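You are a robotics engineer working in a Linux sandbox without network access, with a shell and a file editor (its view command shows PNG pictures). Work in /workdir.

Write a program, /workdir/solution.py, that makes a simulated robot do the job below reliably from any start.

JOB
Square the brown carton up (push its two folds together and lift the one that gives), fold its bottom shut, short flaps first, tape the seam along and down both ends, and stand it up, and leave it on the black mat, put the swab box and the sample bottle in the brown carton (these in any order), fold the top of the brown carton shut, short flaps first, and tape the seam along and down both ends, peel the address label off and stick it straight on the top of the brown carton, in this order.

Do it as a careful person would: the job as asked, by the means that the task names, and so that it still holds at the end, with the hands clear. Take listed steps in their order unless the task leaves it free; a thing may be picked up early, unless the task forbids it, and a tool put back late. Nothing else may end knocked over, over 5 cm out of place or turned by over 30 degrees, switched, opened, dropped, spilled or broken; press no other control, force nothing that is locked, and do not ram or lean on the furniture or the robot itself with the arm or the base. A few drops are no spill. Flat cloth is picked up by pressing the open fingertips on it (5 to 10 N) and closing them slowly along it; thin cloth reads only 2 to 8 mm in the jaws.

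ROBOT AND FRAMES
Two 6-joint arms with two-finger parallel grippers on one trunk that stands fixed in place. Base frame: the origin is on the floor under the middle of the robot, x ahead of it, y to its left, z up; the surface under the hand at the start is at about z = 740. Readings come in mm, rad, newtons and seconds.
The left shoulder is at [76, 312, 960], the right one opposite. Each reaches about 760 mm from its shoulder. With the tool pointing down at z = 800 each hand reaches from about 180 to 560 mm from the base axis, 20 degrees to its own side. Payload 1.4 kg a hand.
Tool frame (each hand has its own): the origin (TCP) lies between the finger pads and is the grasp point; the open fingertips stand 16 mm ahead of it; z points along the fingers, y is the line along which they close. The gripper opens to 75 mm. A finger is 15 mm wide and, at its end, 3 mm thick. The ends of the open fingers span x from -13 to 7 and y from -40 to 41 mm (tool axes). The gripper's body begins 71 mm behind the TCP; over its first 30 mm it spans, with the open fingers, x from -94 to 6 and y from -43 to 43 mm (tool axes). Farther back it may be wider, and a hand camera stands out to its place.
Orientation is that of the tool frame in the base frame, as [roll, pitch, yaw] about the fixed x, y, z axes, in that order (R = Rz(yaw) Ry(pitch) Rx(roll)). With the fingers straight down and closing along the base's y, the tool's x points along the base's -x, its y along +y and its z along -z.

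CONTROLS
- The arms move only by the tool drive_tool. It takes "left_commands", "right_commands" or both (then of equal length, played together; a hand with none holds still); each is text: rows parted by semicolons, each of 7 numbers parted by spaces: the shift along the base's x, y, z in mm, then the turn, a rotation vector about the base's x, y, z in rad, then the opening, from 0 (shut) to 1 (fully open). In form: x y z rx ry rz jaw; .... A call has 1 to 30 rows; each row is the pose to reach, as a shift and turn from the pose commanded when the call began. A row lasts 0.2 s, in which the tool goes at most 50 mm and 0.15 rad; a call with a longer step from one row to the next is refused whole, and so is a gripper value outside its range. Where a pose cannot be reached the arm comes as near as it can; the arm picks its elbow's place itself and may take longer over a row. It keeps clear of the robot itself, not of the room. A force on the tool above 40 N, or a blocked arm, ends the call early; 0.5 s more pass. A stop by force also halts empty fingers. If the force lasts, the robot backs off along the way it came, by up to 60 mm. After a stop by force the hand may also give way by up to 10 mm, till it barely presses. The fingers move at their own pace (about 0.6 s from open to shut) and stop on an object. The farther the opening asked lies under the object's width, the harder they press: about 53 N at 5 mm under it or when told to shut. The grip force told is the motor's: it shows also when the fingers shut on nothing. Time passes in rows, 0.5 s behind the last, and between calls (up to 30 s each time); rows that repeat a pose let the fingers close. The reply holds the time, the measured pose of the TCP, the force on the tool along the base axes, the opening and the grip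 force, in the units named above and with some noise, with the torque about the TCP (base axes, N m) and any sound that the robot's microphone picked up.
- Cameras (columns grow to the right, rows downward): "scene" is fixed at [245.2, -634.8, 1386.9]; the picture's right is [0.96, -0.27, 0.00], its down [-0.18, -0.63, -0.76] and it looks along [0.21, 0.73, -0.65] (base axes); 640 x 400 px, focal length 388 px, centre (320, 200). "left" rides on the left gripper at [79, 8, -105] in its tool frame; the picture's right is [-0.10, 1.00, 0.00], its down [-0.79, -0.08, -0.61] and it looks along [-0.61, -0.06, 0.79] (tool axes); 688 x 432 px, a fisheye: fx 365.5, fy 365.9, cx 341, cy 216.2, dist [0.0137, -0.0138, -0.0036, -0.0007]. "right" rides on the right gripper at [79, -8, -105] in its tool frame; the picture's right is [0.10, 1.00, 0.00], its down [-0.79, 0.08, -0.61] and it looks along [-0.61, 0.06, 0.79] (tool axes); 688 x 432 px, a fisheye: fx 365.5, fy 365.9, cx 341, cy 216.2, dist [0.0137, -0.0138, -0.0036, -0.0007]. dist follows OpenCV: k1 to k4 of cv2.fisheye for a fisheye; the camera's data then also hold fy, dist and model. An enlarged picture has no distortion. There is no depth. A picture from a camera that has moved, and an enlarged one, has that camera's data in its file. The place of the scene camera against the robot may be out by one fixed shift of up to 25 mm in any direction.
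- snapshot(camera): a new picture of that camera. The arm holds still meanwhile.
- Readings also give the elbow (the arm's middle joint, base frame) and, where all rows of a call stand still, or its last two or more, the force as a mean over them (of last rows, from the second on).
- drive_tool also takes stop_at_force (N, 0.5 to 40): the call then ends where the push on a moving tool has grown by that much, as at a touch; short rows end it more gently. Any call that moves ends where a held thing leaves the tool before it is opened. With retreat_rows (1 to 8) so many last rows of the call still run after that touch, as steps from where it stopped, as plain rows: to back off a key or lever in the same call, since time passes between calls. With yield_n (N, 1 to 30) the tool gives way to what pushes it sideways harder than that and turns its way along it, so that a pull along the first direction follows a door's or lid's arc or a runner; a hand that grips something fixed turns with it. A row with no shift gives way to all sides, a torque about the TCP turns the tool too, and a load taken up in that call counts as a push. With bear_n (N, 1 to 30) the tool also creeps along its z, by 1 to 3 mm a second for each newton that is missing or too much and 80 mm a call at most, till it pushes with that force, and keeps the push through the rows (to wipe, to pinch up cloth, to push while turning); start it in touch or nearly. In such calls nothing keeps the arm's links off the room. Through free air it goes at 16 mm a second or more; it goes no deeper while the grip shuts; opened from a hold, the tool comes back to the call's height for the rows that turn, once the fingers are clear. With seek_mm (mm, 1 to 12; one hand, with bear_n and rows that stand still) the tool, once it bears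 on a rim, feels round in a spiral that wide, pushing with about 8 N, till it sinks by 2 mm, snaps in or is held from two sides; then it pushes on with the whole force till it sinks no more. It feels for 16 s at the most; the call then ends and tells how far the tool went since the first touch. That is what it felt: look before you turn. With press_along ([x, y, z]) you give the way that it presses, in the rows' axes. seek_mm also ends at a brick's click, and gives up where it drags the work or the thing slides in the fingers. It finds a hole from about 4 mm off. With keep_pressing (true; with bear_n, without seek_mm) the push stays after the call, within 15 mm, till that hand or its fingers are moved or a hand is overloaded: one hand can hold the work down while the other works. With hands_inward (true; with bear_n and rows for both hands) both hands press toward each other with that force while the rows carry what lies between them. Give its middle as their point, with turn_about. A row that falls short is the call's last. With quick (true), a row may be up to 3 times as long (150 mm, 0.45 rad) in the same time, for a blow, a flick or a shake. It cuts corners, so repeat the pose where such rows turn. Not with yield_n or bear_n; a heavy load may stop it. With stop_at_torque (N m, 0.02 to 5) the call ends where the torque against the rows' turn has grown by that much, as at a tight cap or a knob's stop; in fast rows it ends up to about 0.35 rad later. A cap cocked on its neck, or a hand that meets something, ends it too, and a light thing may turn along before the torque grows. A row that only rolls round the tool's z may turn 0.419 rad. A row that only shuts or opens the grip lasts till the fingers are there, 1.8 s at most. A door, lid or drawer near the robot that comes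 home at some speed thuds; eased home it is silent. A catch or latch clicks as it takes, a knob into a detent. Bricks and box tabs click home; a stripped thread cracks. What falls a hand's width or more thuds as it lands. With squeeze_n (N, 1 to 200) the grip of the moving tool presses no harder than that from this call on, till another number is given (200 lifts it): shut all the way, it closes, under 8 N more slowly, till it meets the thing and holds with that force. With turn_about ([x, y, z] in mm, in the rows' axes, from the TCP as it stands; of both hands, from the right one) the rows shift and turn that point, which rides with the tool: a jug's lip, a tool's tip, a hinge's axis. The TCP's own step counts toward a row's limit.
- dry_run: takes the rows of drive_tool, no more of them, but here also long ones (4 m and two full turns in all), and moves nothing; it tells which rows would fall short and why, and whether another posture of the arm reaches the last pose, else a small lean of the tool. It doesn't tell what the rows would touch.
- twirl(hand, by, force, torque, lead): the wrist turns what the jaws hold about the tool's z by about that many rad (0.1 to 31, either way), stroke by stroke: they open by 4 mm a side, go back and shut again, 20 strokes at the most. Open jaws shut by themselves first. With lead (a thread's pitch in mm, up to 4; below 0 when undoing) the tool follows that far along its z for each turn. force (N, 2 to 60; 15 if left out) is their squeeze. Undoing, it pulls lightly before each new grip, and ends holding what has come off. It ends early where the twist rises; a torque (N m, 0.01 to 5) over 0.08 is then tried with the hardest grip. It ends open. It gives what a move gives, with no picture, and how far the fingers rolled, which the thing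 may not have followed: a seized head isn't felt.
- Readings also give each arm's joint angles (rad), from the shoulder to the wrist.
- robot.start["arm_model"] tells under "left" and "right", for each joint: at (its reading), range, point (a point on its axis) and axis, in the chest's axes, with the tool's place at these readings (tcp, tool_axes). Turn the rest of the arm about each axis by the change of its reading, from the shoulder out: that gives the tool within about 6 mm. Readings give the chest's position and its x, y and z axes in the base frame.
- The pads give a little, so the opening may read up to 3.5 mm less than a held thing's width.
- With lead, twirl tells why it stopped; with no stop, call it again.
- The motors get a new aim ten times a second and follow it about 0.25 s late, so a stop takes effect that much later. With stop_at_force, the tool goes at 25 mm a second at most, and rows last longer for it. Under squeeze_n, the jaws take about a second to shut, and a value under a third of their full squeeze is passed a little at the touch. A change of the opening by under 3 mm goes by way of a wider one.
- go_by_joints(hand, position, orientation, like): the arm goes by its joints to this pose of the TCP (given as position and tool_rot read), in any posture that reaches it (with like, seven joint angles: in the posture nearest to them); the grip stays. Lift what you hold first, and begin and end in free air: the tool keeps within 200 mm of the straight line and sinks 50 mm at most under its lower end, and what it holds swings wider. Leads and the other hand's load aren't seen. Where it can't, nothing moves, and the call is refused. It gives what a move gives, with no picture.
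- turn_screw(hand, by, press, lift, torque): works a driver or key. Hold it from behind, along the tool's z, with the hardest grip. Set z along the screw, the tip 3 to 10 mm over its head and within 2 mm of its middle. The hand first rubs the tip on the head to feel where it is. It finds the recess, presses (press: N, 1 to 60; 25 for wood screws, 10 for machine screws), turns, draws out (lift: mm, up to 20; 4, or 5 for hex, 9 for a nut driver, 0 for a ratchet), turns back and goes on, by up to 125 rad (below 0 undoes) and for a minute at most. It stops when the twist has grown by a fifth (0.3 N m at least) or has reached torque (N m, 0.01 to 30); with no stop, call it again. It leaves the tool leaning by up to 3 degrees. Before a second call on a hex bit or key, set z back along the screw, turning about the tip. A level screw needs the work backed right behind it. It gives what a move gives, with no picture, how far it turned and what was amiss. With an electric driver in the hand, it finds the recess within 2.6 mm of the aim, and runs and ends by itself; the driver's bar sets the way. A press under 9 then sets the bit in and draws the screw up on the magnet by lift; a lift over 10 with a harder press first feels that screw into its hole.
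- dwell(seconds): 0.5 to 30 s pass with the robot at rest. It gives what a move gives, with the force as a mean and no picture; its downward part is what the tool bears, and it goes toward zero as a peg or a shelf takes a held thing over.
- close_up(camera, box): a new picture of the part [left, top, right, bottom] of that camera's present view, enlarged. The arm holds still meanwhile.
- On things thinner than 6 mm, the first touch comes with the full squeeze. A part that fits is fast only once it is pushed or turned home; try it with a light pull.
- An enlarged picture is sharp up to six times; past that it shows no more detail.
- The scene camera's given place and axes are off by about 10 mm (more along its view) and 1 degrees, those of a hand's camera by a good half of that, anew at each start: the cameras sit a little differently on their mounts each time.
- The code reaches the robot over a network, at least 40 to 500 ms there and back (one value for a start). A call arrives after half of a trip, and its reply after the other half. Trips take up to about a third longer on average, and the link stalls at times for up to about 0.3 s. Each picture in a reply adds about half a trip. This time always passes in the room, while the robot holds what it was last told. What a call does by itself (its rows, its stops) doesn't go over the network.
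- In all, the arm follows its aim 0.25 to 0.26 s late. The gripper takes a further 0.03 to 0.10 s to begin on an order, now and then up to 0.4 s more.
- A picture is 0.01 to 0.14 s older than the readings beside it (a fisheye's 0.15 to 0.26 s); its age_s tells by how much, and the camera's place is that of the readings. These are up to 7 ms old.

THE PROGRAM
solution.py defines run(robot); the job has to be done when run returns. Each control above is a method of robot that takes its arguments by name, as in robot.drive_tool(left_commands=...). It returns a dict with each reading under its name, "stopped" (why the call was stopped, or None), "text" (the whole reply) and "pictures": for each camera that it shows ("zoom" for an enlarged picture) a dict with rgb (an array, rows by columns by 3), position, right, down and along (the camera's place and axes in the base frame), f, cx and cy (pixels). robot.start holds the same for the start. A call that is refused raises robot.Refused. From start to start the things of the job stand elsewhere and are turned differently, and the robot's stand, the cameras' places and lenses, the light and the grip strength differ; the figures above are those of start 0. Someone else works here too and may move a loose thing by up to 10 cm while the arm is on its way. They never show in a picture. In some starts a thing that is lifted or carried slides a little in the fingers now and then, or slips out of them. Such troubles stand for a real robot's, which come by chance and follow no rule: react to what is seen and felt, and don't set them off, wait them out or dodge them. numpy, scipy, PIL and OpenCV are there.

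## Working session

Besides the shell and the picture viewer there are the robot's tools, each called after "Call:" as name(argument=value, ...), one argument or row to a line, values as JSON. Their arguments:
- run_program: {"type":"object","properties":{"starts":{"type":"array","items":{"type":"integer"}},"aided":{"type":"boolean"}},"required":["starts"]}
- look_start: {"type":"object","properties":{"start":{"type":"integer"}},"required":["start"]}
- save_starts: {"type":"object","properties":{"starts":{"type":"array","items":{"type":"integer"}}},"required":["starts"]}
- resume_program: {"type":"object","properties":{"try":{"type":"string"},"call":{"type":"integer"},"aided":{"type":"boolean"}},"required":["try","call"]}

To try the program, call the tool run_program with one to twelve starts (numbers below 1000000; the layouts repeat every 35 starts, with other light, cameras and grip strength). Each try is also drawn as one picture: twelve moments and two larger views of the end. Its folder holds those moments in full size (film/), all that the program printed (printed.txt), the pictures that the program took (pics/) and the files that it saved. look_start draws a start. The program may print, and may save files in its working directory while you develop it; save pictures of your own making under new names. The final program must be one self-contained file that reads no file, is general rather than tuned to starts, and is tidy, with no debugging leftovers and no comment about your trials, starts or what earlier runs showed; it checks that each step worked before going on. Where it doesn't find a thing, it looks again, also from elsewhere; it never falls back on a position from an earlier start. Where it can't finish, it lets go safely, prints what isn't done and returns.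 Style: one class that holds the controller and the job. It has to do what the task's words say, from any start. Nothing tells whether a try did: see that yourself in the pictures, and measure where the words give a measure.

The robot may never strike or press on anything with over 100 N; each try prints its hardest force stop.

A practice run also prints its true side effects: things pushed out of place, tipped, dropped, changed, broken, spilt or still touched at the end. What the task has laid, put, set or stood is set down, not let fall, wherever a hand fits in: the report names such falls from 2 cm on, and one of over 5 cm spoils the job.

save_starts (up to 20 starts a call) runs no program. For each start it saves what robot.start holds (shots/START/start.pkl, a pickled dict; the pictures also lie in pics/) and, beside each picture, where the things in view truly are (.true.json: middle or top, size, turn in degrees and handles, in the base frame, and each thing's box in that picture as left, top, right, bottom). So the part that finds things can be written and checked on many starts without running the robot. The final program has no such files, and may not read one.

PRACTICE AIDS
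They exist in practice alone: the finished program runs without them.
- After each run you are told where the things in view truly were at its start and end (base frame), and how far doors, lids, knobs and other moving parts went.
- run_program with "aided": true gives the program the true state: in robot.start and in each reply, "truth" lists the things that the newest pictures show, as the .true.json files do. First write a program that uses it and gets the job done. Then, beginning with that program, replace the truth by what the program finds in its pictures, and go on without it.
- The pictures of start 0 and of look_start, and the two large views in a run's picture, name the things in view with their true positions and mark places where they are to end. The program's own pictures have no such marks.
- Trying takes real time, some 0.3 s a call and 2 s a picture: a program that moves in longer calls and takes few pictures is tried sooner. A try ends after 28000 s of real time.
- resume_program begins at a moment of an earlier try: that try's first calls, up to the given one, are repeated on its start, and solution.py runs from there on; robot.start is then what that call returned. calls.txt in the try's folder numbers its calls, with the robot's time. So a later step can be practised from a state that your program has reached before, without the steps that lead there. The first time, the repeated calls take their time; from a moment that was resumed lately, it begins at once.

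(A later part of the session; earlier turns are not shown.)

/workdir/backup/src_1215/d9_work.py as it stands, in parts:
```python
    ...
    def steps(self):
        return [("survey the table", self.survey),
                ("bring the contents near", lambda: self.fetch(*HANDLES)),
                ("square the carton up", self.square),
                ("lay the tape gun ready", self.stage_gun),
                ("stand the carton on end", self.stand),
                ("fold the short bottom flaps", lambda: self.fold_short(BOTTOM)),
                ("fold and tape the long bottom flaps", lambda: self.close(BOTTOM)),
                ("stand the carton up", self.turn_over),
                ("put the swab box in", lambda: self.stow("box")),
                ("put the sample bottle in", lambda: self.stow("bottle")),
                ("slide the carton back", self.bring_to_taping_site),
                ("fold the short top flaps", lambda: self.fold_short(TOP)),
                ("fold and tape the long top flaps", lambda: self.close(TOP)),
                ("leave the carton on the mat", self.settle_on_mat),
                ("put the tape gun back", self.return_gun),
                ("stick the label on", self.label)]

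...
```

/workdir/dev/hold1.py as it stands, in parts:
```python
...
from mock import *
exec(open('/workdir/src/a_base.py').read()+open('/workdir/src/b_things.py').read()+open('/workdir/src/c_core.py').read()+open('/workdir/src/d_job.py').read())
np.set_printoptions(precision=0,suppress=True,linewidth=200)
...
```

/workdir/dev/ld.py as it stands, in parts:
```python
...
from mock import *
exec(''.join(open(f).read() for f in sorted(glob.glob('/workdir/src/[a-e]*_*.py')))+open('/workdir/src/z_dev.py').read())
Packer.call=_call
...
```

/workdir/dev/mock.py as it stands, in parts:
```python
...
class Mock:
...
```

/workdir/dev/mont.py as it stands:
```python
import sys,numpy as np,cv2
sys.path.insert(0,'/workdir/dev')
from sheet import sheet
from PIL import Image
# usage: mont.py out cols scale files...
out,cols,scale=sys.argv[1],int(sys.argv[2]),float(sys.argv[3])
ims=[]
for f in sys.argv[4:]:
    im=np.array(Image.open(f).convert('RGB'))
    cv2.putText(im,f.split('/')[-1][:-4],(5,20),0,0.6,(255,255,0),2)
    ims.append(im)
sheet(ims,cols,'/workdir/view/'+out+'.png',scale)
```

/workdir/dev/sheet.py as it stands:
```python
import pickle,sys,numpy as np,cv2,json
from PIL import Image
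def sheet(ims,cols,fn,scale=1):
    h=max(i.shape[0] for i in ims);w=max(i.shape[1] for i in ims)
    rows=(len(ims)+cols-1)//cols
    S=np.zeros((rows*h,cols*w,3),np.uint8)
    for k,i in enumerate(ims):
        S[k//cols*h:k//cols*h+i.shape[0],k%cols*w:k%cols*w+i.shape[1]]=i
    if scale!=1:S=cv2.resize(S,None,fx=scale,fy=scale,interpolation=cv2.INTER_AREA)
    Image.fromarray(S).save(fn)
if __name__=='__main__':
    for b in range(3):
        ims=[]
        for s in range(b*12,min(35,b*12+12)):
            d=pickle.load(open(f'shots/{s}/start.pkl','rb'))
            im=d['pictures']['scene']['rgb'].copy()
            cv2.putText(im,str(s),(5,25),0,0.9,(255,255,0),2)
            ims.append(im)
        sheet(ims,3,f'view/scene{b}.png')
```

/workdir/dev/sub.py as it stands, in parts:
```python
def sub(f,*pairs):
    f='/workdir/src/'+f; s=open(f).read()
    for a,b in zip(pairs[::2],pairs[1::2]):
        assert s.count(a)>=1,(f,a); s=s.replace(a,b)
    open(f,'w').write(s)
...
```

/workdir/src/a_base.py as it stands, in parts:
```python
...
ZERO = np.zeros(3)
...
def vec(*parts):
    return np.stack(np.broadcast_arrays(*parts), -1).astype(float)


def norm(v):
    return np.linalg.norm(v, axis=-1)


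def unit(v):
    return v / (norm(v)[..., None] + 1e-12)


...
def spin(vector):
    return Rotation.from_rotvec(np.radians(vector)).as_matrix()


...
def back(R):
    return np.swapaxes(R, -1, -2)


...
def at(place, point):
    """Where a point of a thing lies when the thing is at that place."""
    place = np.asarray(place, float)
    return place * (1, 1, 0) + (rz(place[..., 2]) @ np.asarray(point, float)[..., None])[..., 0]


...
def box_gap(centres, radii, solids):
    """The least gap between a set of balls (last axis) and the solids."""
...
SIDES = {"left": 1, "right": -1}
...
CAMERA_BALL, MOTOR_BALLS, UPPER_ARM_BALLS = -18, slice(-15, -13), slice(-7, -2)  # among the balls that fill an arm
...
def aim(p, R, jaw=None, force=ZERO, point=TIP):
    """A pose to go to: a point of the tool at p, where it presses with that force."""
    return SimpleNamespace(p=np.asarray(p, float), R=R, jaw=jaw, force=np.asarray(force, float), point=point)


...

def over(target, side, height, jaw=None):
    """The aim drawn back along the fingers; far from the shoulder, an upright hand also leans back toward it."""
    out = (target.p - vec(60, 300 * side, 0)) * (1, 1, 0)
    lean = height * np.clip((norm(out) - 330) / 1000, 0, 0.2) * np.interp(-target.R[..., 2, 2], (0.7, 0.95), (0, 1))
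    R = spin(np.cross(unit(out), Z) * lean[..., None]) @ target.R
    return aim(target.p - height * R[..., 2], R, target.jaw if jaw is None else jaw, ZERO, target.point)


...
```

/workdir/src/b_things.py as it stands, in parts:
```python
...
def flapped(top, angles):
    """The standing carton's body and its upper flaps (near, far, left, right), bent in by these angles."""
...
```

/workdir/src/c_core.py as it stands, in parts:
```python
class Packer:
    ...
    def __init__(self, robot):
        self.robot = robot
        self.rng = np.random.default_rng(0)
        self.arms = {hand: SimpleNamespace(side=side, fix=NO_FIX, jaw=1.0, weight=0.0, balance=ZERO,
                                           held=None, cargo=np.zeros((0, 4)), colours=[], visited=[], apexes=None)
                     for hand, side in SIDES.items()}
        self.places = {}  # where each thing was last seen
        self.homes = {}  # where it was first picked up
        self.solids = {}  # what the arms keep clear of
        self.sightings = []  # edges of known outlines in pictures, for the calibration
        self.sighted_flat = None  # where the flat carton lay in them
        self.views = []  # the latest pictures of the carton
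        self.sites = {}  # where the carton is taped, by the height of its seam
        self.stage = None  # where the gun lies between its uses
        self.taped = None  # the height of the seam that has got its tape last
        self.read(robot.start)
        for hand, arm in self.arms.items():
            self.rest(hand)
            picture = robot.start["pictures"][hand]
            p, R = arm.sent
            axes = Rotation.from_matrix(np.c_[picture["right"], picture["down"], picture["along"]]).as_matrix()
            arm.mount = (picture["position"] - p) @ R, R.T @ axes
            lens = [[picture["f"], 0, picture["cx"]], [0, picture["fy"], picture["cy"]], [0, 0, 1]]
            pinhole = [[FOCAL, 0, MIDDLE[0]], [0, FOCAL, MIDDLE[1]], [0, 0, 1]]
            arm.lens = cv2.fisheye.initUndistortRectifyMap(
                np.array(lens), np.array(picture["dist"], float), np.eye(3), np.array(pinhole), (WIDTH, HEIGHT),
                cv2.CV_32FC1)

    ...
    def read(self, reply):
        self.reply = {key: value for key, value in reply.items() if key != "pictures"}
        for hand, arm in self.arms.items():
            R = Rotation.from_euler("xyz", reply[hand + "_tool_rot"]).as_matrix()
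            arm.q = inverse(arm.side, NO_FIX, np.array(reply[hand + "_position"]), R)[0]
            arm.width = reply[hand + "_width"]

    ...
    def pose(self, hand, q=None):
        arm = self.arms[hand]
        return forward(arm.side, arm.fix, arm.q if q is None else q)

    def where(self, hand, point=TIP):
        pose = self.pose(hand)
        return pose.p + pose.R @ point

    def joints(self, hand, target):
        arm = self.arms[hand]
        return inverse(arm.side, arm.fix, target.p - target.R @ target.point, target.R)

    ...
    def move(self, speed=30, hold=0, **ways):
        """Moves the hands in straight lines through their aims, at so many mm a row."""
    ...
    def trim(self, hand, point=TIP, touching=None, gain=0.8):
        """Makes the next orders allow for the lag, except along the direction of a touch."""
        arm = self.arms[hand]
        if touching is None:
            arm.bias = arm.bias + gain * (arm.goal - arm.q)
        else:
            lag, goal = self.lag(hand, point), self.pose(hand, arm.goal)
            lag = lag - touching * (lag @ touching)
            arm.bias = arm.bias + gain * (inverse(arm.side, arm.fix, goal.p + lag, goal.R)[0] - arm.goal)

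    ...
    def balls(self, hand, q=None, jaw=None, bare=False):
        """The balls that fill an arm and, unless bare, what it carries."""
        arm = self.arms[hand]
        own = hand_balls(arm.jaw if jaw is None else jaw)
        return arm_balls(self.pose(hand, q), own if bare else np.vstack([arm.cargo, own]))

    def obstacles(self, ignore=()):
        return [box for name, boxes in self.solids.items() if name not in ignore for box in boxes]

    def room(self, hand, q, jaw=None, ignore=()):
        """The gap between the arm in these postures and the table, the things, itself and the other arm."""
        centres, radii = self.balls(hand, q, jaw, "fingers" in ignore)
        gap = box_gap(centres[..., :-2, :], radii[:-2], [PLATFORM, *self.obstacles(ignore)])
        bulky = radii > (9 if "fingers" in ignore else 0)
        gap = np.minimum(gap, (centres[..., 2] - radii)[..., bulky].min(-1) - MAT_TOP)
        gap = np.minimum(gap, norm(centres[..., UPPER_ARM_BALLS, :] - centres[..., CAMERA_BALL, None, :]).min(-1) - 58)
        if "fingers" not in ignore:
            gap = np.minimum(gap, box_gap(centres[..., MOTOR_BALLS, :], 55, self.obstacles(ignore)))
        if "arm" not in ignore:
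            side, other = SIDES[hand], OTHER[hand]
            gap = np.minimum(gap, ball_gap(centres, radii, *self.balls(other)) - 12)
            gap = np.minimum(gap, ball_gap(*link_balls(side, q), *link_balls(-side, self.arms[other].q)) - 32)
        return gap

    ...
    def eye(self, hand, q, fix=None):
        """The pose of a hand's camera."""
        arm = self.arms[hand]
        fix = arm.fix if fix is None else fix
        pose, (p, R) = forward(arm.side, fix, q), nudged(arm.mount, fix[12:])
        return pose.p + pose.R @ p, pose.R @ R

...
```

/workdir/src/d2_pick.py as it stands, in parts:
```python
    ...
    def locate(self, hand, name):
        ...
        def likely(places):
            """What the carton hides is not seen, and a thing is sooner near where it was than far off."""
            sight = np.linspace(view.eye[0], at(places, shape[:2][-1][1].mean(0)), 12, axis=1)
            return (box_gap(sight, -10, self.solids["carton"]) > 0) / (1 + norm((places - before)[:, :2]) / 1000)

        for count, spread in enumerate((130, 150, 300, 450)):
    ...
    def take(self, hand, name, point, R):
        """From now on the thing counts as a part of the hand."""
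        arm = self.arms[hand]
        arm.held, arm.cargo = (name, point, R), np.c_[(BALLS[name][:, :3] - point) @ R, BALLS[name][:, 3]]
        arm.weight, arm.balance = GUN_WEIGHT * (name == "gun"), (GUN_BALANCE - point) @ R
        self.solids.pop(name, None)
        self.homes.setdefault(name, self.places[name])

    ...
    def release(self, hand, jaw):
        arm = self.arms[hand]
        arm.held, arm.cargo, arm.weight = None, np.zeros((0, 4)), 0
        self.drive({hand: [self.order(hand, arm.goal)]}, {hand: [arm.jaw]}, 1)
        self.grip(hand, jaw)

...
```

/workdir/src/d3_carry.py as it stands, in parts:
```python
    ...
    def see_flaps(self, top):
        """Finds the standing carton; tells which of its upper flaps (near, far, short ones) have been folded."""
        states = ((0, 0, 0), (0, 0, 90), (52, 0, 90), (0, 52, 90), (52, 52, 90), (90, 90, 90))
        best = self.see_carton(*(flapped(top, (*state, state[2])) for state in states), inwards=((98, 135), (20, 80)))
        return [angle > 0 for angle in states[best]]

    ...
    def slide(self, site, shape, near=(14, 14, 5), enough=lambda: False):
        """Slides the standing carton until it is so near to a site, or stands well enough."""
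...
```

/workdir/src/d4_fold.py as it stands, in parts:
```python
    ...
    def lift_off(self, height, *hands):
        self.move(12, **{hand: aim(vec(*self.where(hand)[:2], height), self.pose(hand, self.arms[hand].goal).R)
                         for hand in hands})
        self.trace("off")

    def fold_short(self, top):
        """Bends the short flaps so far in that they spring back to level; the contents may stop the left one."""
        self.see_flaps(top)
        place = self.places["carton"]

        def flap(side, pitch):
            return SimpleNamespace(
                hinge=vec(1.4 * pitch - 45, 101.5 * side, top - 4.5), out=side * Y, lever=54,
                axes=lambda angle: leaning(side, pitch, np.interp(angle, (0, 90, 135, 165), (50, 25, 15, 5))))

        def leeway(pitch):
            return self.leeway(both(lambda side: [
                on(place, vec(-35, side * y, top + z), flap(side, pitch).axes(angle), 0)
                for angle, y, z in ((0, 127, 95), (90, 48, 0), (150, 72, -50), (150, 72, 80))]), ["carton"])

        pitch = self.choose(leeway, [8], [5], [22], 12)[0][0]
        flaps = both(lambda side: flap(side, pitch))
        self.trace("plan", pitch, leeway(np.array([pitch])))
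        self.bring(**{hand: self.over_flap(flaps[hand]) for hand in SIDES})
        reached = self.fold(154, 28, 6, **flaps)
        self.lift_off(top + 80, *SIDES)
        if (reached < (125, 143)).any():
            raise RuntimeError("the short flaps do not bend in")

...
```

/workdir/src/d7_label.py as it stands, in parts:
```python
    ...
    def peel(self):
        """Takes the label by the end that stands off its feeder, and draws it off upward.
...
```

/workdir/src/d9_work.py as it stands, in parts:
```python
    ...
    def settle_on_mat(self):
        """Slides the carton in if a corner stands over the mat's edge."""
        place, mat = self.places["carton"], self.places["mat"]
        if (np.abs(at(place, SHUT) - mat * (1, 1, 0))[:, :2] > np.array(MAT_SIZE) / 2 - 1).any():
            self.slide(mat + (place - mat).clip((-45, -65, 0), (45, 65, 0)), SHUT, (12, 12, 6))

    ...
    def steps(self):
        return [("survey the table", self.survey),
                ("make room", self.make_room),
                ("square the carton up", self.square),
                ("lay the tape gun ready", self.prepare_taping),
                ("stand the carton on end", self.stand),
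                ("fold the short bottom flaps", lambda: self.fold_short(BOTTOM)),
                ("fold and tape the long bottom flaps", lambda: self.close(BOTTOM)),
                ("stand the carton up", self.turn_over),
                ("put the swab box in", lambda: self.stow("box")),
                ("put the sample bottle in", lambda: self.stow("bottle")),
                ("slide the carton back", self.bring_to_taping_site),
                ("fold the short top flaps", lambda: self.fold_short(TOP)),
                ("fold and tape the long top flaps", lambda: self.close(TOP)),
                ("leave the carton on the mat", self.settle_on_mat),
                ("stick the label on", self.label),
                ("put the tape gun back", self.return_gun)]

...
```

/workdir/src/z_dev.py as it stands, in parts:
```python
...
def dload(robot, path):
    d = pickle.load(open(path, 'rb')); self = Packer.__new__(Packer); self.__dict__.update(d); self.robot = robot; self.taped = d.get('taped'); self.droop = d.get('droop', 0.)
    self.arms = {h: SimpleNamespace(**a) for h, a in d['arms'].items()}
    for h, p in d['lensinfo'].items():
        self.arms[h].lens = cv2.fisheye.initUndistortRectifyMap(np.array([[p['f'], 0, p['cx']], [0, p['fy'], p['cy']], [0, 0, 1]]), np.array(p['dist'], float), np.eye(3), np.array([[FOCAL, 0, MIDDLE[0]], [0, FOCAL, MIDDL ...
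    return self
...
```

Call:
resume_program(
  try="101_start41",
  call=489,
  aided=true,
)

```text
start 41: the program ran to its end; ended at 1239 s after 26 calls; force stops 0; side effects: none; picture: runs/102_start41/film.png
truly, at the start (base frame, mm): brown carton middle [321.0, 80.0, 744.0], turned -84.0 degrees; black mat top [335.0, 0.0, 742.0], turned -90.0 degrees; swab box middle [353.0, 259.0, 760.0], turned -20.0 degrees; brown carton inside top [277.0, 75.0, 815.0], turned -84.0 degrees; sample bottle middle [221.0, 312.0, 777.0], turned -179.0 degrees; address label middle [526.0, 285.0, 815.0], turned -92.0 degrees; brown carton back bottom flap middle [249.0, -68.0, 753.0], turned to 0.0 degrees (shut 90.0, open 0.0); brown carton back wall middle [335.0, -59.0, 753.0], turned to 178.0 degrees (shut 90.0, open 0.0); brown carton front bottom flap middle [235.0, 71.0, 744.0], turned to 0.0 degrees (shut 90.0, open 0.0); brown carton right bottom flap middle [256.0, -98.0, 746.0], turned to -0.0 degrees (shut 90.0, open 0.0); brown carton left bottom flap middle [236.0, 101.0, 750.0], turned to 0.0 degrees (shut 90.0, open 0.0); brown carton right wall middle [339.0, -90.0, 746.0], turned to 2.0 degrees (shut 90.0, open 0.0); brown carton left wall middle [318.0, 110.0, 750.0], turned to 2.0 degrees (shut 90.0, open 0.0); brown carton back top flap middle [421.0, -50.0, 753.0], turned to 0.0 degrees (shut 90.0, open 0.0); brown carton right top flap middle [420.0, -81.0, 746.0], turned to -0.0 degrees (shut 90.0, open 0.0); brown carton front top flap middle [407.0, 89.0, 744.0], turned to 0.0 degrees (shut 90.0, open 0.0)
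truly, at the end (base frame, mm): brown carton middle [511.0, 3.0, 794.0], turned -49.0 degrees; black mat top [335.0, 0.0, 742.0], turned -90.0 degrees; swab box middle [471.0, -18.0, 769.0], turned -50.0 degrees; brown carton inside top [456.0, -43.0, 750.0], turned -49.0 degrees; sample bottle middle [431.0, -70.0, 782.0], turned -112.0 degrees; address label middle [458.0, -47.0, 847.0], turned -139.0 degrees; green tea towel middle [308.0, -476.0, 757.0]; red tape gun middle [413.0, -287.0, 769.0], turned 15.0 degrees; brown carton back wall middle [404.0, -93.0, 794.0], turned to 91.4 degrees (shut 90.0, open 0.0); brown carton back top flap middle [431.0, -70.0, 845.0], turned to 90.3 degrees (shut 90.0, open 0.0); brown carton right top flap middle [500.0, -96.0, 841.0], turned to 90.2 degrees (shut 90.0, open 0.0); brown carton left wall middle [391.0, 33.0, 794.0], turned to 88.6 degrees (shut 90.0, open 0.0); label feeder middle [552.0, 284.0, 777.0], turned -92.0 degrees; brown carton left top flap middle [415.0, 6.0, 841.0], turned to 90.0 degrees (shut 90.0, open 0.0); red cloth middle [277.0, -662.0, 757.0]; brown carton right wall middle [523.0, -122.0, 794.0], turned to 88.6 degrees (shut 90.0, open 0.0)
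truly, parts that move: brown carton back bottom flap turns from 90 (shut) to 0 (open) degrees: 0 at the start, 0 to 90.4 on the way, 90 at the end; brown carton back wall turns from 90 (shut) to 0 (open) degrees: 178 at the start, 45 to 178 on the way, 91.4 at the end; brown carton front bottom flap turns from 90 (shut) to 0 (open) degrees: 0 at the start, 0 to 90.4 on the way, 90 at the end; brown carton right bottom flap turns from 90 (shut) to 0 (open) degrees: -0 at the start, -0 to 151.2 on the way, 89.7 at the end; brown carton left bottom flap turns from 90 (shut) to 0 (open) degrees: 0 at the start, 0 to 150.5 on the way, 89.7 at the end; brown carton right wall turns from 90 (shut) to 0 (open) degrees: 2 at the start, 2 to 135 on the way, 88.6 at the end; brown carton left wall turns from 90 (shut) to 0 (open) degrees: 2 at the start, 2 to 135 on the way, 88.6 at the end; brown carton back top flap turns from 90 (shut) to 0 (open) degrees: 0 at the start, -1.1 to 90.4 on the way, 90.3 at the end
```

```bash
cd /workdir; cut -c1-170 runs/102_start41/log.txt | sed 's/ L (.*//' | head -50
```

```text
489 plan gun grip 0 (0.0 0.0) 23
490 travel left lag (0.5 0.4 -0.2) F (1.1 0.1 -0.6) C=[453 -51 794] y-91 t90
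      (10 -22 118 74 0.0 0.0) ((299 242 940) (215 338 978)) (48 48 48 48 48 48 41 35 25)
490 plan gun grip 0 (0.0 0.0) 23
491 travel right lag (1.2 -0.3 0.1) F (2.3 1.1 0.4) C=[453 -51 794] y-91 t90
      (10 -4 136 50 -1.9 -110) ((309 -249 878) (304 -296 850)) (50 50 50 50 50 50 50 50 50)
492 locate gun (242 -237 124) (-6 4 1.6) 0.8 0.9 C=[453 -51 794] y-91 t90
494 locate gun (242 -238 125) (-0.0 -0.5 0.3) 0.7 0.9 C=[453 -51 794] y-91 t90
497 grip gun 22 23 l(214 338 979) F(0 -1 1) r(300 -291 750) F(0 0 1) C=[453 -51 794] y-91 t90
499 travel right lag (0.1 0.4 -0.7) F (-4 0.2 -3) C=[510  18 794] y-49 t90 G(406 -275 811) y15 t13
      (10 -5 124 63 -1.8 -112) ((328 -289 841) (320 -291 903)) (8 11 13 15 16 16 19 26 36)
      (-11 15 122 40 6 -29) ((329 -328 863) (337 -348 819)) (36 48 33 25 22 19 31 13 32)
      (-1.1 22 116 44 -2.0 -15) ((340 -331 814) (342 -314 810)) (32 35 40 38 35 32 29 27 24)
510 put gun (410 -276 17) l(214 338 979) F(0 0 -1) r(342 -313 819) F(3 0 -2) C=[510  18 794] y-49 t90
511 locate gun (421 -275 17) (11 1.2 0.5) 0.9 1.0 C=[510  18 794] y-49 t90
DONE 15 put the tape gun back call 511 time 1232.9
514 travel left lag (0.9 0.4 -0.1) F (-0.1 -0.5 0.8) C=[510  18 794] y-49 t90
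      (10 -22 118 74 0.0 0.0) ((215 338 979) (215 338 978)) (25 25 25 25 25 25 25 25 25)
515 travel right lag (0.2 1.3 0.8) F (0.8 1.0 0.8) C=[510  18 794] y-49 t90
      (-10 -22 118 74 0.0 0.0) ((304 -323 914) (237 -322 981)) (37 50 50 50 50 50 50 43 34)
END calls 515 cpu 4 time 1238.9 troubles 0 MB 168
```

```bash
cd /workdir; cat > /tmp/ed.py <<'E'
exec(open('/workdir/dev/sub.py').read())
sub('c_core.py', 'jaw=1.0, weight=0.0, balance=ZERO,', 'jaw=1.0, weight=0.0, balance=ZERO, sag=0.0,',
'''            gap = np.minimum(gap, box_gap(centres[..., MOTOR_BALLS, :], 55, self.obstacles(ignore)))
''','''            gap = np.minimum(gap, box_gap(centres[..., MOTOR_BALLS, :], 55, self.obstacles(ignore)))
            if arm.sag:
                sagged = centres[..., :len(arm.cargo), :] - arm.sag * norm(arm.cargo[:, :3])[:, None] * Z
                gap = np.minimum(gap, box_gap(sagged, arm.cargo[:, 3], self.obstacles(ignore)))
''',
'''        centres, radii = self.balls(hand, q, jaw, "fingers" in ignore)
''','''        arm, (centres, radii) = self.arms[hand], self.balls(hand, q, jaw, "fingers" in ignore)
''')
sub('d2_pick.py', '''        self.solids.pop(name, None)
''','''        arm.sag = np.interp(arm.weight * norm(arm.balance), (300, 360), (0, 0.27))  # by so much a mm of its length
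        self.solids.pop(name, None)
''',
'arm.held, arm.cargo, arm.weight = None, np.zeros((0, 4)), 0','arm.held, arm.cargo, arm.weight, arm.sag = None, np.zeros((0, 4)), 0, 0',
'''            """What the carton hides is not seen, and a thing is sooner near where it was than far off."""
            sight = np.linspace(view.eye[0], at(places, shape[:2][-1][1].mean(0)), 12, axis=1)
            return (box_gap(sight, -10, self.solids["carton"]) > 0) / (1 + norm((places - before)[:, :2]) / 1000)
''','''            """A thing is not seen in or behind the carton, and is sooner near where it was than far off."""
            sight = np.linspace(view.eye[0], at(places, shape[:2][-1][1].mean(0)), 12, axis=1)
            points = np.hstack([sight] + [at(places[:, None], corners) for _, corners, _ in shape[:2]])
            return (box_gap(points, -10, self.solids["carton"]) > 0) / (1 + norm((places - before)[:, :2]) / 1000)
''')
sub('d4_fold.py', '''        self.move(12, **{hand: aim(vec(*self.where(hand)[:2], height), self.pose(hand, self.arms[hand].goal).R)
                         for hand in hands})
''','''        """Lifts the tips straight up; a hand leans back toward its shoulder as far as its reach demands."""
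        def lifted(hand):
            p = vec(*self.where(hand)[:2], height)
            R = leant(self.pose(hand, self.arms[hand].goal).R, p, SIDES[hand], np.arange(0, 31, 5))
            return aim(p, R[np.argmax(np.minimum(self.joints(hand, aim(p, R))[1], 2))])

        self.move(12, **{hand: lifted(hand) for hand in hands})
''',
'''        self.see_flaps(top)
        place = self.places["carton"]

        def flap(side, pitch):''','''        short = 90 * self.see_flaps(top)[2]
        self.slide(self.sites[top], flapped(top, (0, 0, short, short)), (25, 25, 9))
        place = self.places["carton"]

        def flap(side, pitch):''')
sub('a_base.py','''def over(target, side, height, jaw=None):
    """The aim drawn back along the fingers; far from the shoulder, an upright hand also leans back toward it."""
    out = (target.p - vec(60, 300 * side, 0)) * (1, 1, 0)
    lean = height * np.clip((norm(out) - 330) / 1000, 0, 0.2) * np.interp(-target.R[..., 2, 2], (0.7, 0.95), (0, 1))
    R = spin(np.cross(unit(out), Z) * lean[..., None]) @ target.R
''','''def outward(p, side):
    return (p - vec(60, 300 * side, 0)) * (1, 1, 0)


def leant(R, p, side, angle):
    """The axes of a hand at p when it leans back toward its shoulder."""
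    return spin(np.cross(unit(outward(p, side)), Z) * angle[..., None]) @ R


def over(target, side, height, jaw=None):
    """The aim drawn back along the fingers; far from the shoulder, an upright hand also leans back."""
    upright = np.interp(-target.R[..., 2, 2], (0.7, 0.95), (0, 1))
    R = leant(target.R, target.p, side, height * upright * np.clip(norm(outward(target.p, side)) / 1000 - 0.33, 0, 0.2))
''')
sub('d9_work.py','''                ("stick the label on", self.label),
                ("put the tape gun back", self.return_gun)]''','''                ("put the tape gun back", self.return_gun),
                ("stick the label on", self.label)]''')
sub('d7_label.py','''is None:
            self.peel()''','''is None:
            self.settle_on_mat()
            self.peel()''')
sub('z_dev.py',"self.arms = {h: SimpleNamespace(**a) for","self.arms = {h: SimpleNamespace(**{'sag': 0, **a}) for")
E
python3 /tmp/ed.py; ./res -; cat > /tmp/u2.py <<'E'
exec(open('/workdir/dev/ld.py').read())
P=dload(Mock(0),'runs/101_start94/step0.pkl')
print(P.places)
q=vec(-9,28,106,50,-1.9,83)
c,r=P.balls('left',q,.8)
for n,s in P.solids.items():
    g=[box_gap(c[k][None],r[k],s) for k in range(len(r))]; k=np.argmin(g); print(n,g[k],k-len(r),c[k],r[k])
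print(P.pose('left',q).p)
E
python3 /tmp/u2.py; grep -h "\[33\]" runs/101_start94/log.txt | cut -c150-400; python3 dev/mont.py a 2 1 runs/101_start94/v01*.jpg runs/101_start94/v02*.jpg; ls runs/101_start94/film runs/101_start94/pics | head -40
```

```text
2452 solution.py
{'mat': array([382.6,  50.6,  -0.1]), 'flat': array([388.4,  18.4,  -7.5]), 'gun': array([ 494. , -275.5,    3. ]), 'box': array([403.1, 325.3, -89.6]), 'bottle': array([320.3, 307.5,  -0.1]), 'label': array([492.4, 332.5,   0.8]), 'carton': array([397.6,  87.8,  -7.5])}
rack 40.4528946198287 -18 [410.9 380.2 948.5] 18.0
leaflet 106.36312408335078 -14 [465.9 234.9 986.1] 34.0
wall 256.36312408335067 -14 [465.9 234.9 986.1] 34.0
towel 566.3947458353921 -36 [381.  208.4 903.5] 17.0
clutter 650.3766667073127 -34 [434.7 209.  898. ] 17.0
gun 418.38065012421066 -34 [434.7 209.  898. ] 17.0
box 27.654185145396468 -62 [430.3 287.  809.8] 2.5
bottle 19.472456972685915 -48 [365.6 293.3 816.6] 2.5
label 3.3156086830732248 -59 [433.  292.9 822.7] 4.0
carton 108.38682652788609 -47 [365.6 275.1 829.4] 4.0
[399.3 288.5 826.1]
w the measured one (-9 28 106 50 -1.9 83) (-10 -22 118 74 0.0 0.2) (-9 27 106 50 -1.4 83) (-10 -22 118 74 0.1 0.2)
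runs/101_start94/film:
00_0s.png
01_45s.png
02_83s.png
03_140s.png
04_201s.png
05_291s.png
06_410s.png
07_573s.png
08_756s.png
09_933s.png
10_1104s.png
11_1287s.png

runs/101_start94/pics:
000_left.json
000_left.png
000_right.json
000_right.png
000_scene.json
000_scene.png
001_right.json
001_right.png
005_right.json
005_right.png
007_right.json
007_right.png
010_right.json
010_right.png
012_right.json
012_right.png
017_left.json
017_left.png
020_left.json
020_left.png
022_left.json
022_left.png
025_left.json
025_left.png
028_left.json
```

```bash
cd /workdir; ls runs/101_start94/pics | sed -n 29,36p; python3 dev/mont.py a 2 0.9 runs/101_start94/film/01_45s.png runs/101_start94/film/02_83s.png runs/101_start94/pics/027_left.png runs/101_start94/pics/032_left.png 2>&1 | tail -1; sed -n 25,36p runs/101_start94/calls.txt
```

```text
034_left.json
034_left.png
040_left.json
040_left.png
051_left.json
051_left.png
053_left.json
053_left.png
FileNotFoundError: [Errno 2] No such file or directory: 'runs/101_start94/pics/027_left.png'
25 54.2 s drive_tool
26 58.1 s drive_tool
27 58.3 s snapshot
28 60.0 s drive_tool
29 61.0 s drive_tool
30 62.1 s drive_tool
31 63.2 s drive_tool
32 63.3 s snapshot
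33 64.5 s drive_tool
34 65.6 s drive_tool
35 66.5 s drive_tool
36 71.0 s drive_tool
```

```bash
cd /workdir; python3 dev/mont.py a 2 0.8 runs/101_start94/film/01_45s.png runs/101_start94/film/02_83s.png runs/101_start94/pics/028_left.png runs/101_start94/pics/034_left.png 2>&1 | tail -1
```

```text
(no output)
```

View /workdir/view/a.png

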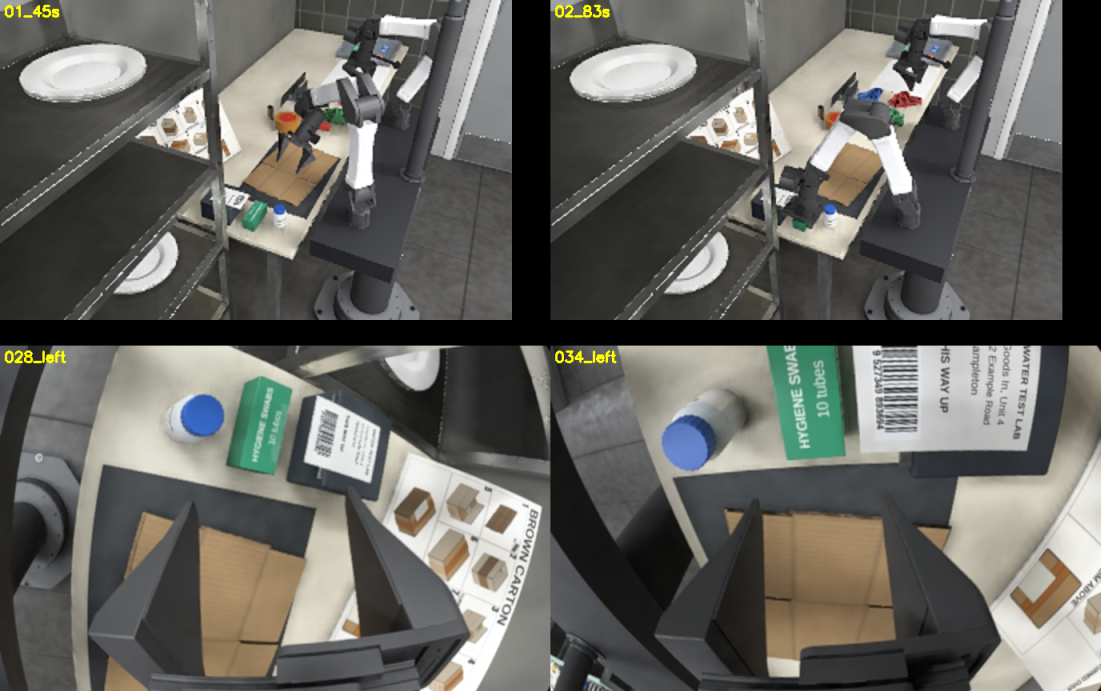

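```bash
cd /workdir; cp -r src backup/src_2200; ./res -
```

```text
2452 solution.py
```

Call:
run_program(
  starts=[121,137,136,111,105,106,108,109,112,113,114,115],
  aided=true,
)

```text
start 121: the program ran to its end; ended at 845 s after 452 calls; force stops 0; side effects: none; picture: runs/103_start121/film.png
truly, at the start (base frame, mm): brown carton middle [540.0, -203.0, 744.0], turned -116.0 degrees; black mat top [535.0, -150.0, 742.0], turned -90.0 degrees; swab box middle [542.0, 165.0, 760.0], turned 166.0 degrees; brown carton inside top [500.0, -184.0, 815.0], turned -116.0 degrees; sample bottle middle [485.0, 79.0, 777.0], turned -141.0 degrees; address label middle [705.0, 113.0, 815.0], turned -101.0 degrees; brown carton back bottom flap middle [402.0, -292.0, 753.0], turned to 0.0 degrees (shut 90.0, open 0.0); brown carton front bottom flap middle [462.0, -166.0, 744.0], turned to 0.0 degrees (shut 90.0, open 0.0); brown carton right bottom flap middle [392.0, -321.0, 746.0], turned to -0.0 degrees (shut 90.0, open 0.0); brown carton left bottom flap middle [479.0, -141.0, 750.0], turned to 0.0 degrees (shut 90.0, open 0.0); brown carton back wall middle [480.0, -330.0, 753.0], turned to 178.0 degrees (shut 90.0, open 0.0); brown carton left wall middle [553.0, -176.0, 750.0], turned to 2.0 degrees (shut 90.0, open 0.0); brown carton back top flap middle [558.0, -367.0, 753.0], turned to 0.0 degrees (shut 90.0, open 0.0); brown carton front top flap middle [618.0, -240.0, 744.0], turned to 0.0 degrees (shut 90.0, open 0.0); brown carton left top flap middle [627.0, -212.0, 750.0], turned to 0.0 degrees (shut 90.0, open 0.0)
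truly, at the end (base frame, mm): brown carton middle [536.0, -74.0, 794.0], turned -95.0 degrees; black mat top [535.0, -150.0, 742.0], turned -90.0 degrees; swab box middle [509.0, -36.0, 769.0], turned 85.0 degrees; brown carton inside top [465.0, -67.0, 750.0], turned -95.0 degrees; sample bottle middle [454.0, 160.0, 777.0], turned -142.0 degrees; address label middle [705.0, 113.0, 815.0], turned -101.0 degrees; brown carton right top flap middle [455.0, -171.0, 877.0], turned to 0.8 degrees (shut 90.0, open 0.0); brown carton back top flap middle [394.0, -66.0, 881.0], turned to 1.1 degrees (shut 90.0, open 0.0); brown carton right wall middle [455.0, -171.0, 794.0], turned to 87.5 degrees (shut 90.0, open 0.0); brown carton back wall middle [393.0, -66.0, 794.0], turned to 92.5 degrees (shut 90.0, open 0.0); brown carton right bottom flap middle [457.0, -136.0, 748.0], turned to 90.0 degrees (shut 90.0, open 0.0); brown carton left top flap middle [474.0, 30.0, 877.0], turned to 1.5 degrees (shut 90.0, open 0.0); brown carton back bottom flap middle [428.0, -69.0, 744.0], turned to 90.0 degrees (shut 90.0, open 0.0); brown carton front top flap middle [537.0, -74.0, 881.0], turned to -0.9 degrees (shut 90.0, open 0.0); brown carton left wall middle [474.0, 31.0, 794.0], turned to 87.5 degrees (shut 90.0, open 0.0)
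truly, parts that move: brown carton back bottom flap turns from 90 (shut) to 0 (open) degrees: 0 at the start, 0 to 90.3 on the way, 90 at the end; brown carton front bottom flap turns from 90 (shut) to 0 (open) degrees: 0 at the start, 0 to 90.4 on the way, 90.3 at the end; brown carton right bottom flap turns from 90 (shut) to 0 (open) degrees: -0 at the start, -0 to 151.2 on the way, 90 at the end; brown carton left bottom flap turns from 90 (shut) to 0 (open) degrees: 0 at the start, 0 to 153.2 on the way, 89.9 at the end; brown carton back wall turns from 90 (shut) to 0 (open) degrees: 178 at the start, 45 to 178 on the way, 92.5 at the end; brown carton left wall turns from 90 (shut) to 0 (open) degrees: 2 at the start, 2 to 135 on the way, 87.5 at the end; brown carton back top flap turns from 90 (shut) to 0 (open) degrees: 0 at the start, -0.3 to 3.9 on the way, 1.1 at the end; brown carton front top flap turns from 90 (shut) to 0 (open) degrees: 0 at the start, -1.5 to 0.4 on the way, -0.9 at the end

start 137: the program ran to its end; ended at 778 s after 423 calls; force stops 0; side effects: none; picture: runs/103_start137/film.png
truly, at the start (base frame, mm): brown carton middle [480.0, 70.0, 744.0], turned -90.0 degrees; black mat top [485.0, 0.0, 742.0], turned -90.0 degrees; swab box middle [470.0, 242.0, 760.0], turned -171.0 degrees; brown carton inside top [435.0, 70.0, 815.0], turned -90.0 degrees; sample bottle middle [677.0, 172.0, 777.0], turned -76.0 degrees; address label middle [640.0, 275.0, 815.0], turned -90.0 degrees; brown carton back bottom flap middle [394.0, -70.0, 753.0], turned to 0.0 degrees (shut 90.0, open 0.0); brown carton front bottom flap middle [394.0, 70.0, 744.0], turned to 0.0 degrees (shut 90.0, open 0.0); brown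 carton back wall middle [480.0, -70.0, 753.0], turned to 178.0 degrees (shut 90.0, open 0.0); brown carton left bottom flap middle [398.0, 100.0, 750.0], turned to 0.0 degrees (shut 90.0, open 0.0); brown carton left wall middle [480.0, 100.0, 750.0], turned to 2.0 degrees (shut 90.0, open 0.0); brown carton back top flap middle [566.0, -70.0, 753.0], turned to 0.0 degrees (shut 90.0, open 0.0); brown carton front top flap middle [566.0, 70.0, 744.0], turned to 0.0 degrees (shut 90.0, open 0.0); brown carton left top flap middle [562.0, 100.0, 750.0], turned to 0.0 degrees (shut 90.0, open 0.0); red tape gun middle [514.0, -296.0, 769.0], turned 10.0 degrees
truly, at the end (base frame, mm): brown carton middle [538.0, -15.0, 794.0], turned -87.0 degrees; swab box middle [494.0, -9.0, 769.0], turned 92.0 degrees; sample bottle middle [365.0, 303.0, 777.0], turned -33.0 degrees; address label middle [640.0, 275.0, 815.0], turned -90.0 degrees; brown carton right top flap middle [472.0, -123.0, 877.0], turned to -0.0 degrees (shut 90.0, open 0.0); green tea towel middle [458.0, -476.0, 757.0]; brown carton back top flap middle [396.0, -27.0, 881.0], turned to 1.1 degrees (shut 90.0, open 0.0); brown carton left top flap middle [460.0, 81.0, 877.0], turned to -0.9 degrees (shut 90.0, open 0.0); brown carton right wall middle [472.0, -123.0, 794.0], turned to 88.3 degrees (shut 90.0, open 0.0); red tape gun middle [511.0, -295.0, 769.0], turned 11.0 degrees; brown carton back wall middle [395.0, -27.0, 794.0], turned to 91.7 degrees (shut 90.0, open 0.0); brown carton left wall middle [460.0, 81.0, 794.0], turned to 88.3 degrees (shut 90.0, open 0.0); brown carton right bottom flap middle [469.0, -87.0, 748.0], turned to 90.0 degrees (shut 90.0, open 0.0)
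truly, parts that move: brown carton back bottom flap turns from 90 (shut) to 0 (open) degrees: 0 at the start, 0 to 90.4 on the way, 90.1 at the end; brown carton front bottom flap turns from 90 (shut) to 0 (open) degrees: 0 at the start, 0 to 90.4 on the way, 90.3 at the end; brown carton back wall turns from 90 (shut) to 0 (open) degrees: 178 at the start, 45 to 178 on the way, 91.7 at the end; brown carton left bottom flap turns from 90 (shut) to 0 (open) degrees: 0 at the start, 0 to 152.4 on the way, 90 at the end; brown carton left wall turns from 90 (shut) to 0 (open) degrees: 2 at the start, 2 to 135 on the way, 88.3 at the end; brown carton back top flap turns from 90 (shut) to 0 (open) degrees: 0 at the start, -0.3 to 1.9 on the way, 1.1 at the end; brown carton front top flap turns from 90 (shut) to 0 (open) degrees: 0 at the start, -1.1 to 0.7 on the way, -0.7 at the end; brown carton left top flap turns from 90 (shut) to 0 (open) degrees: 0 at the start, -0.9 to 4.1 on the way, -0.9 at the end

start 136: the program ran to its end; ended at 1252 s after 565 calls; force stops 0; side effects: none; picture: runs/103_start136/film.png
truly, at the start (base frame, mm): brown carton middle [325.0, 64.0, 744.0], turned -89.0 degrees; black mat top [335.0, 50.0, 742.0], turned -90.0 degrees; swab box middle [420.0, 348.0, 760.0], turned -89.0 degrees; brown carton inside top [281.0, 63.0, 815.0], turned -89.0 degrees; sample bottle middle [231.0, 352.0, 777.0], turned -145.0 degrees; address label middle [519.0, 306.0, 815.0], turned -81.0 degrees; brown carton back bottom flap middle [242.0, -78.0, 753.0], turned to 0.0 degrees (shut 90.0, open 0.0); brown carton back wall middle [329.0, -76.0, 753.0], turned to 178.0 degrees (shut 90.0, open 0.0); brown carton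 right bottom flap middle [247.0, -108.0, 746.0], turned to -0.0 degrees (shut 90.0, open 0.0); brown carton front bottom flap middle [239.0, 62.0, 744.0], turned to 0.0 degrees (shut 90.0, open 0.0); brown carton right wall middle [329.0, -106.0, 746.0], turned to 2.0 degrees (shut 90.0, open 0.0); brown carton left bottom flap middle [242.0, 92.0, 750.0], turned to 0.0 degrees (shut 90.0, open 0.0); brown carton left wall middle [324.0, 94.0, 750.0], turned to 2.0 degrees (shut 90.0, open 0.0); brown carton back top flap middle [415.0, -74.0, 753.0], turned to 0.0 degrees (shut 90.0, open 0.0); brown carton front top flap middle [411.0, 66.0, 744.0], turned to 0.0 degrees (shut 90.0, open 0.0); brown carton left top flap middle [407.0, 96.0, 750.0], turned to 0.0 degrees (shut 90.0, open 0.0)
truly, at the end (base frame, mm): brown carton middle [452.0, -14.0, 794.0], turned -90.0 degrees; address label middle [379.0, -15.0, 847.0], turned 178.0 degrees; green tea towel middle [308.0, -426.0, 757.0]; red tape gun middle [380.0, -248.0, 769.0], turned 15.0 degrees; brown carton right top flap middle [379.0, -83.0, 841.0], turned to 90.7 degrees (shut 90.0, open 0.0); brown carton right wall middle [380.0, -118.0, 794.0], turned to 87.2 degrees (shut 90.0, open 0.0); brown carton left wall middle [381.0, 85.0, 794.0], turned to 87.2 degrees (shut 90.0, open 0.0); brown carton left top flap middle [383.0, 50.0, 841.0], turned to 90.0 degrees (shut 90.0, open 0.0); brown carton back top flap middle [344.0, -19.0, 845.0], turned to 90.3 degrees (shut 90.0, open 0.0); red cloth middle [277.0, -612.0, 757.0]; brown carton back wall middle [309.0, -19.0, 794.0], turned to 92.8 degrees (shut 90.0, open 0.0); label feeder middle [545.0, 310.0, 777.0], turned -81.0 degrees; brown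 carton front top flap middle [417.0, -13.0, 845.0], turned to 90.3 degrees (shut 90.0, open 0.0); blue cloth middle [434.0, -589.0, 757.0]
truly, parts that move: brown carton back bottom flap turns from 90 (shut) to 0 (open) degrees: 0 at the start, 0 to 90.3 on the way, 90 at the end; brown carton back wall turns from 90 (shut) to 0 (open) degrees: 178 at the start, 45 to 178 on the way, 92.8 at the end; brown carton right bottom flap turns from 90 (shut) to 0 (open) degrees: -0 at the start, -0 to 149.1 on the way, 89.7 at the end; brown carton front bottom flap turns from 90 (shut) to 0 (open) degrees: 0 at the start, 0 to 90.4 on the way, 90 at the end; brown carton right wall turns from 90 (shut) to 0 (open) degrees: 2 at the start, 2 to 135 on the way, 87.2 at the end; brown carton left bottom flap turns from 90 (shut) to 0 (open) degrees: 0 at the start, 0 to 150.2 on the way, 89.7 at the end; brown carton left wall turns from 90 (shut) to 0 (open) degrees: 2 at the start, 2 to 135 on the way, 87.2 at the end; brown carton back top flap turns from 90 (shut) to 0 (open) degrees: 0 at the start, -0.8 to 90.4 on the way, 90.3 at the end

start 111: the program ran to its end; ended at 1206 s after 540 calls; force stops 0; side effects: none; picture: runs/103_start111/film.png
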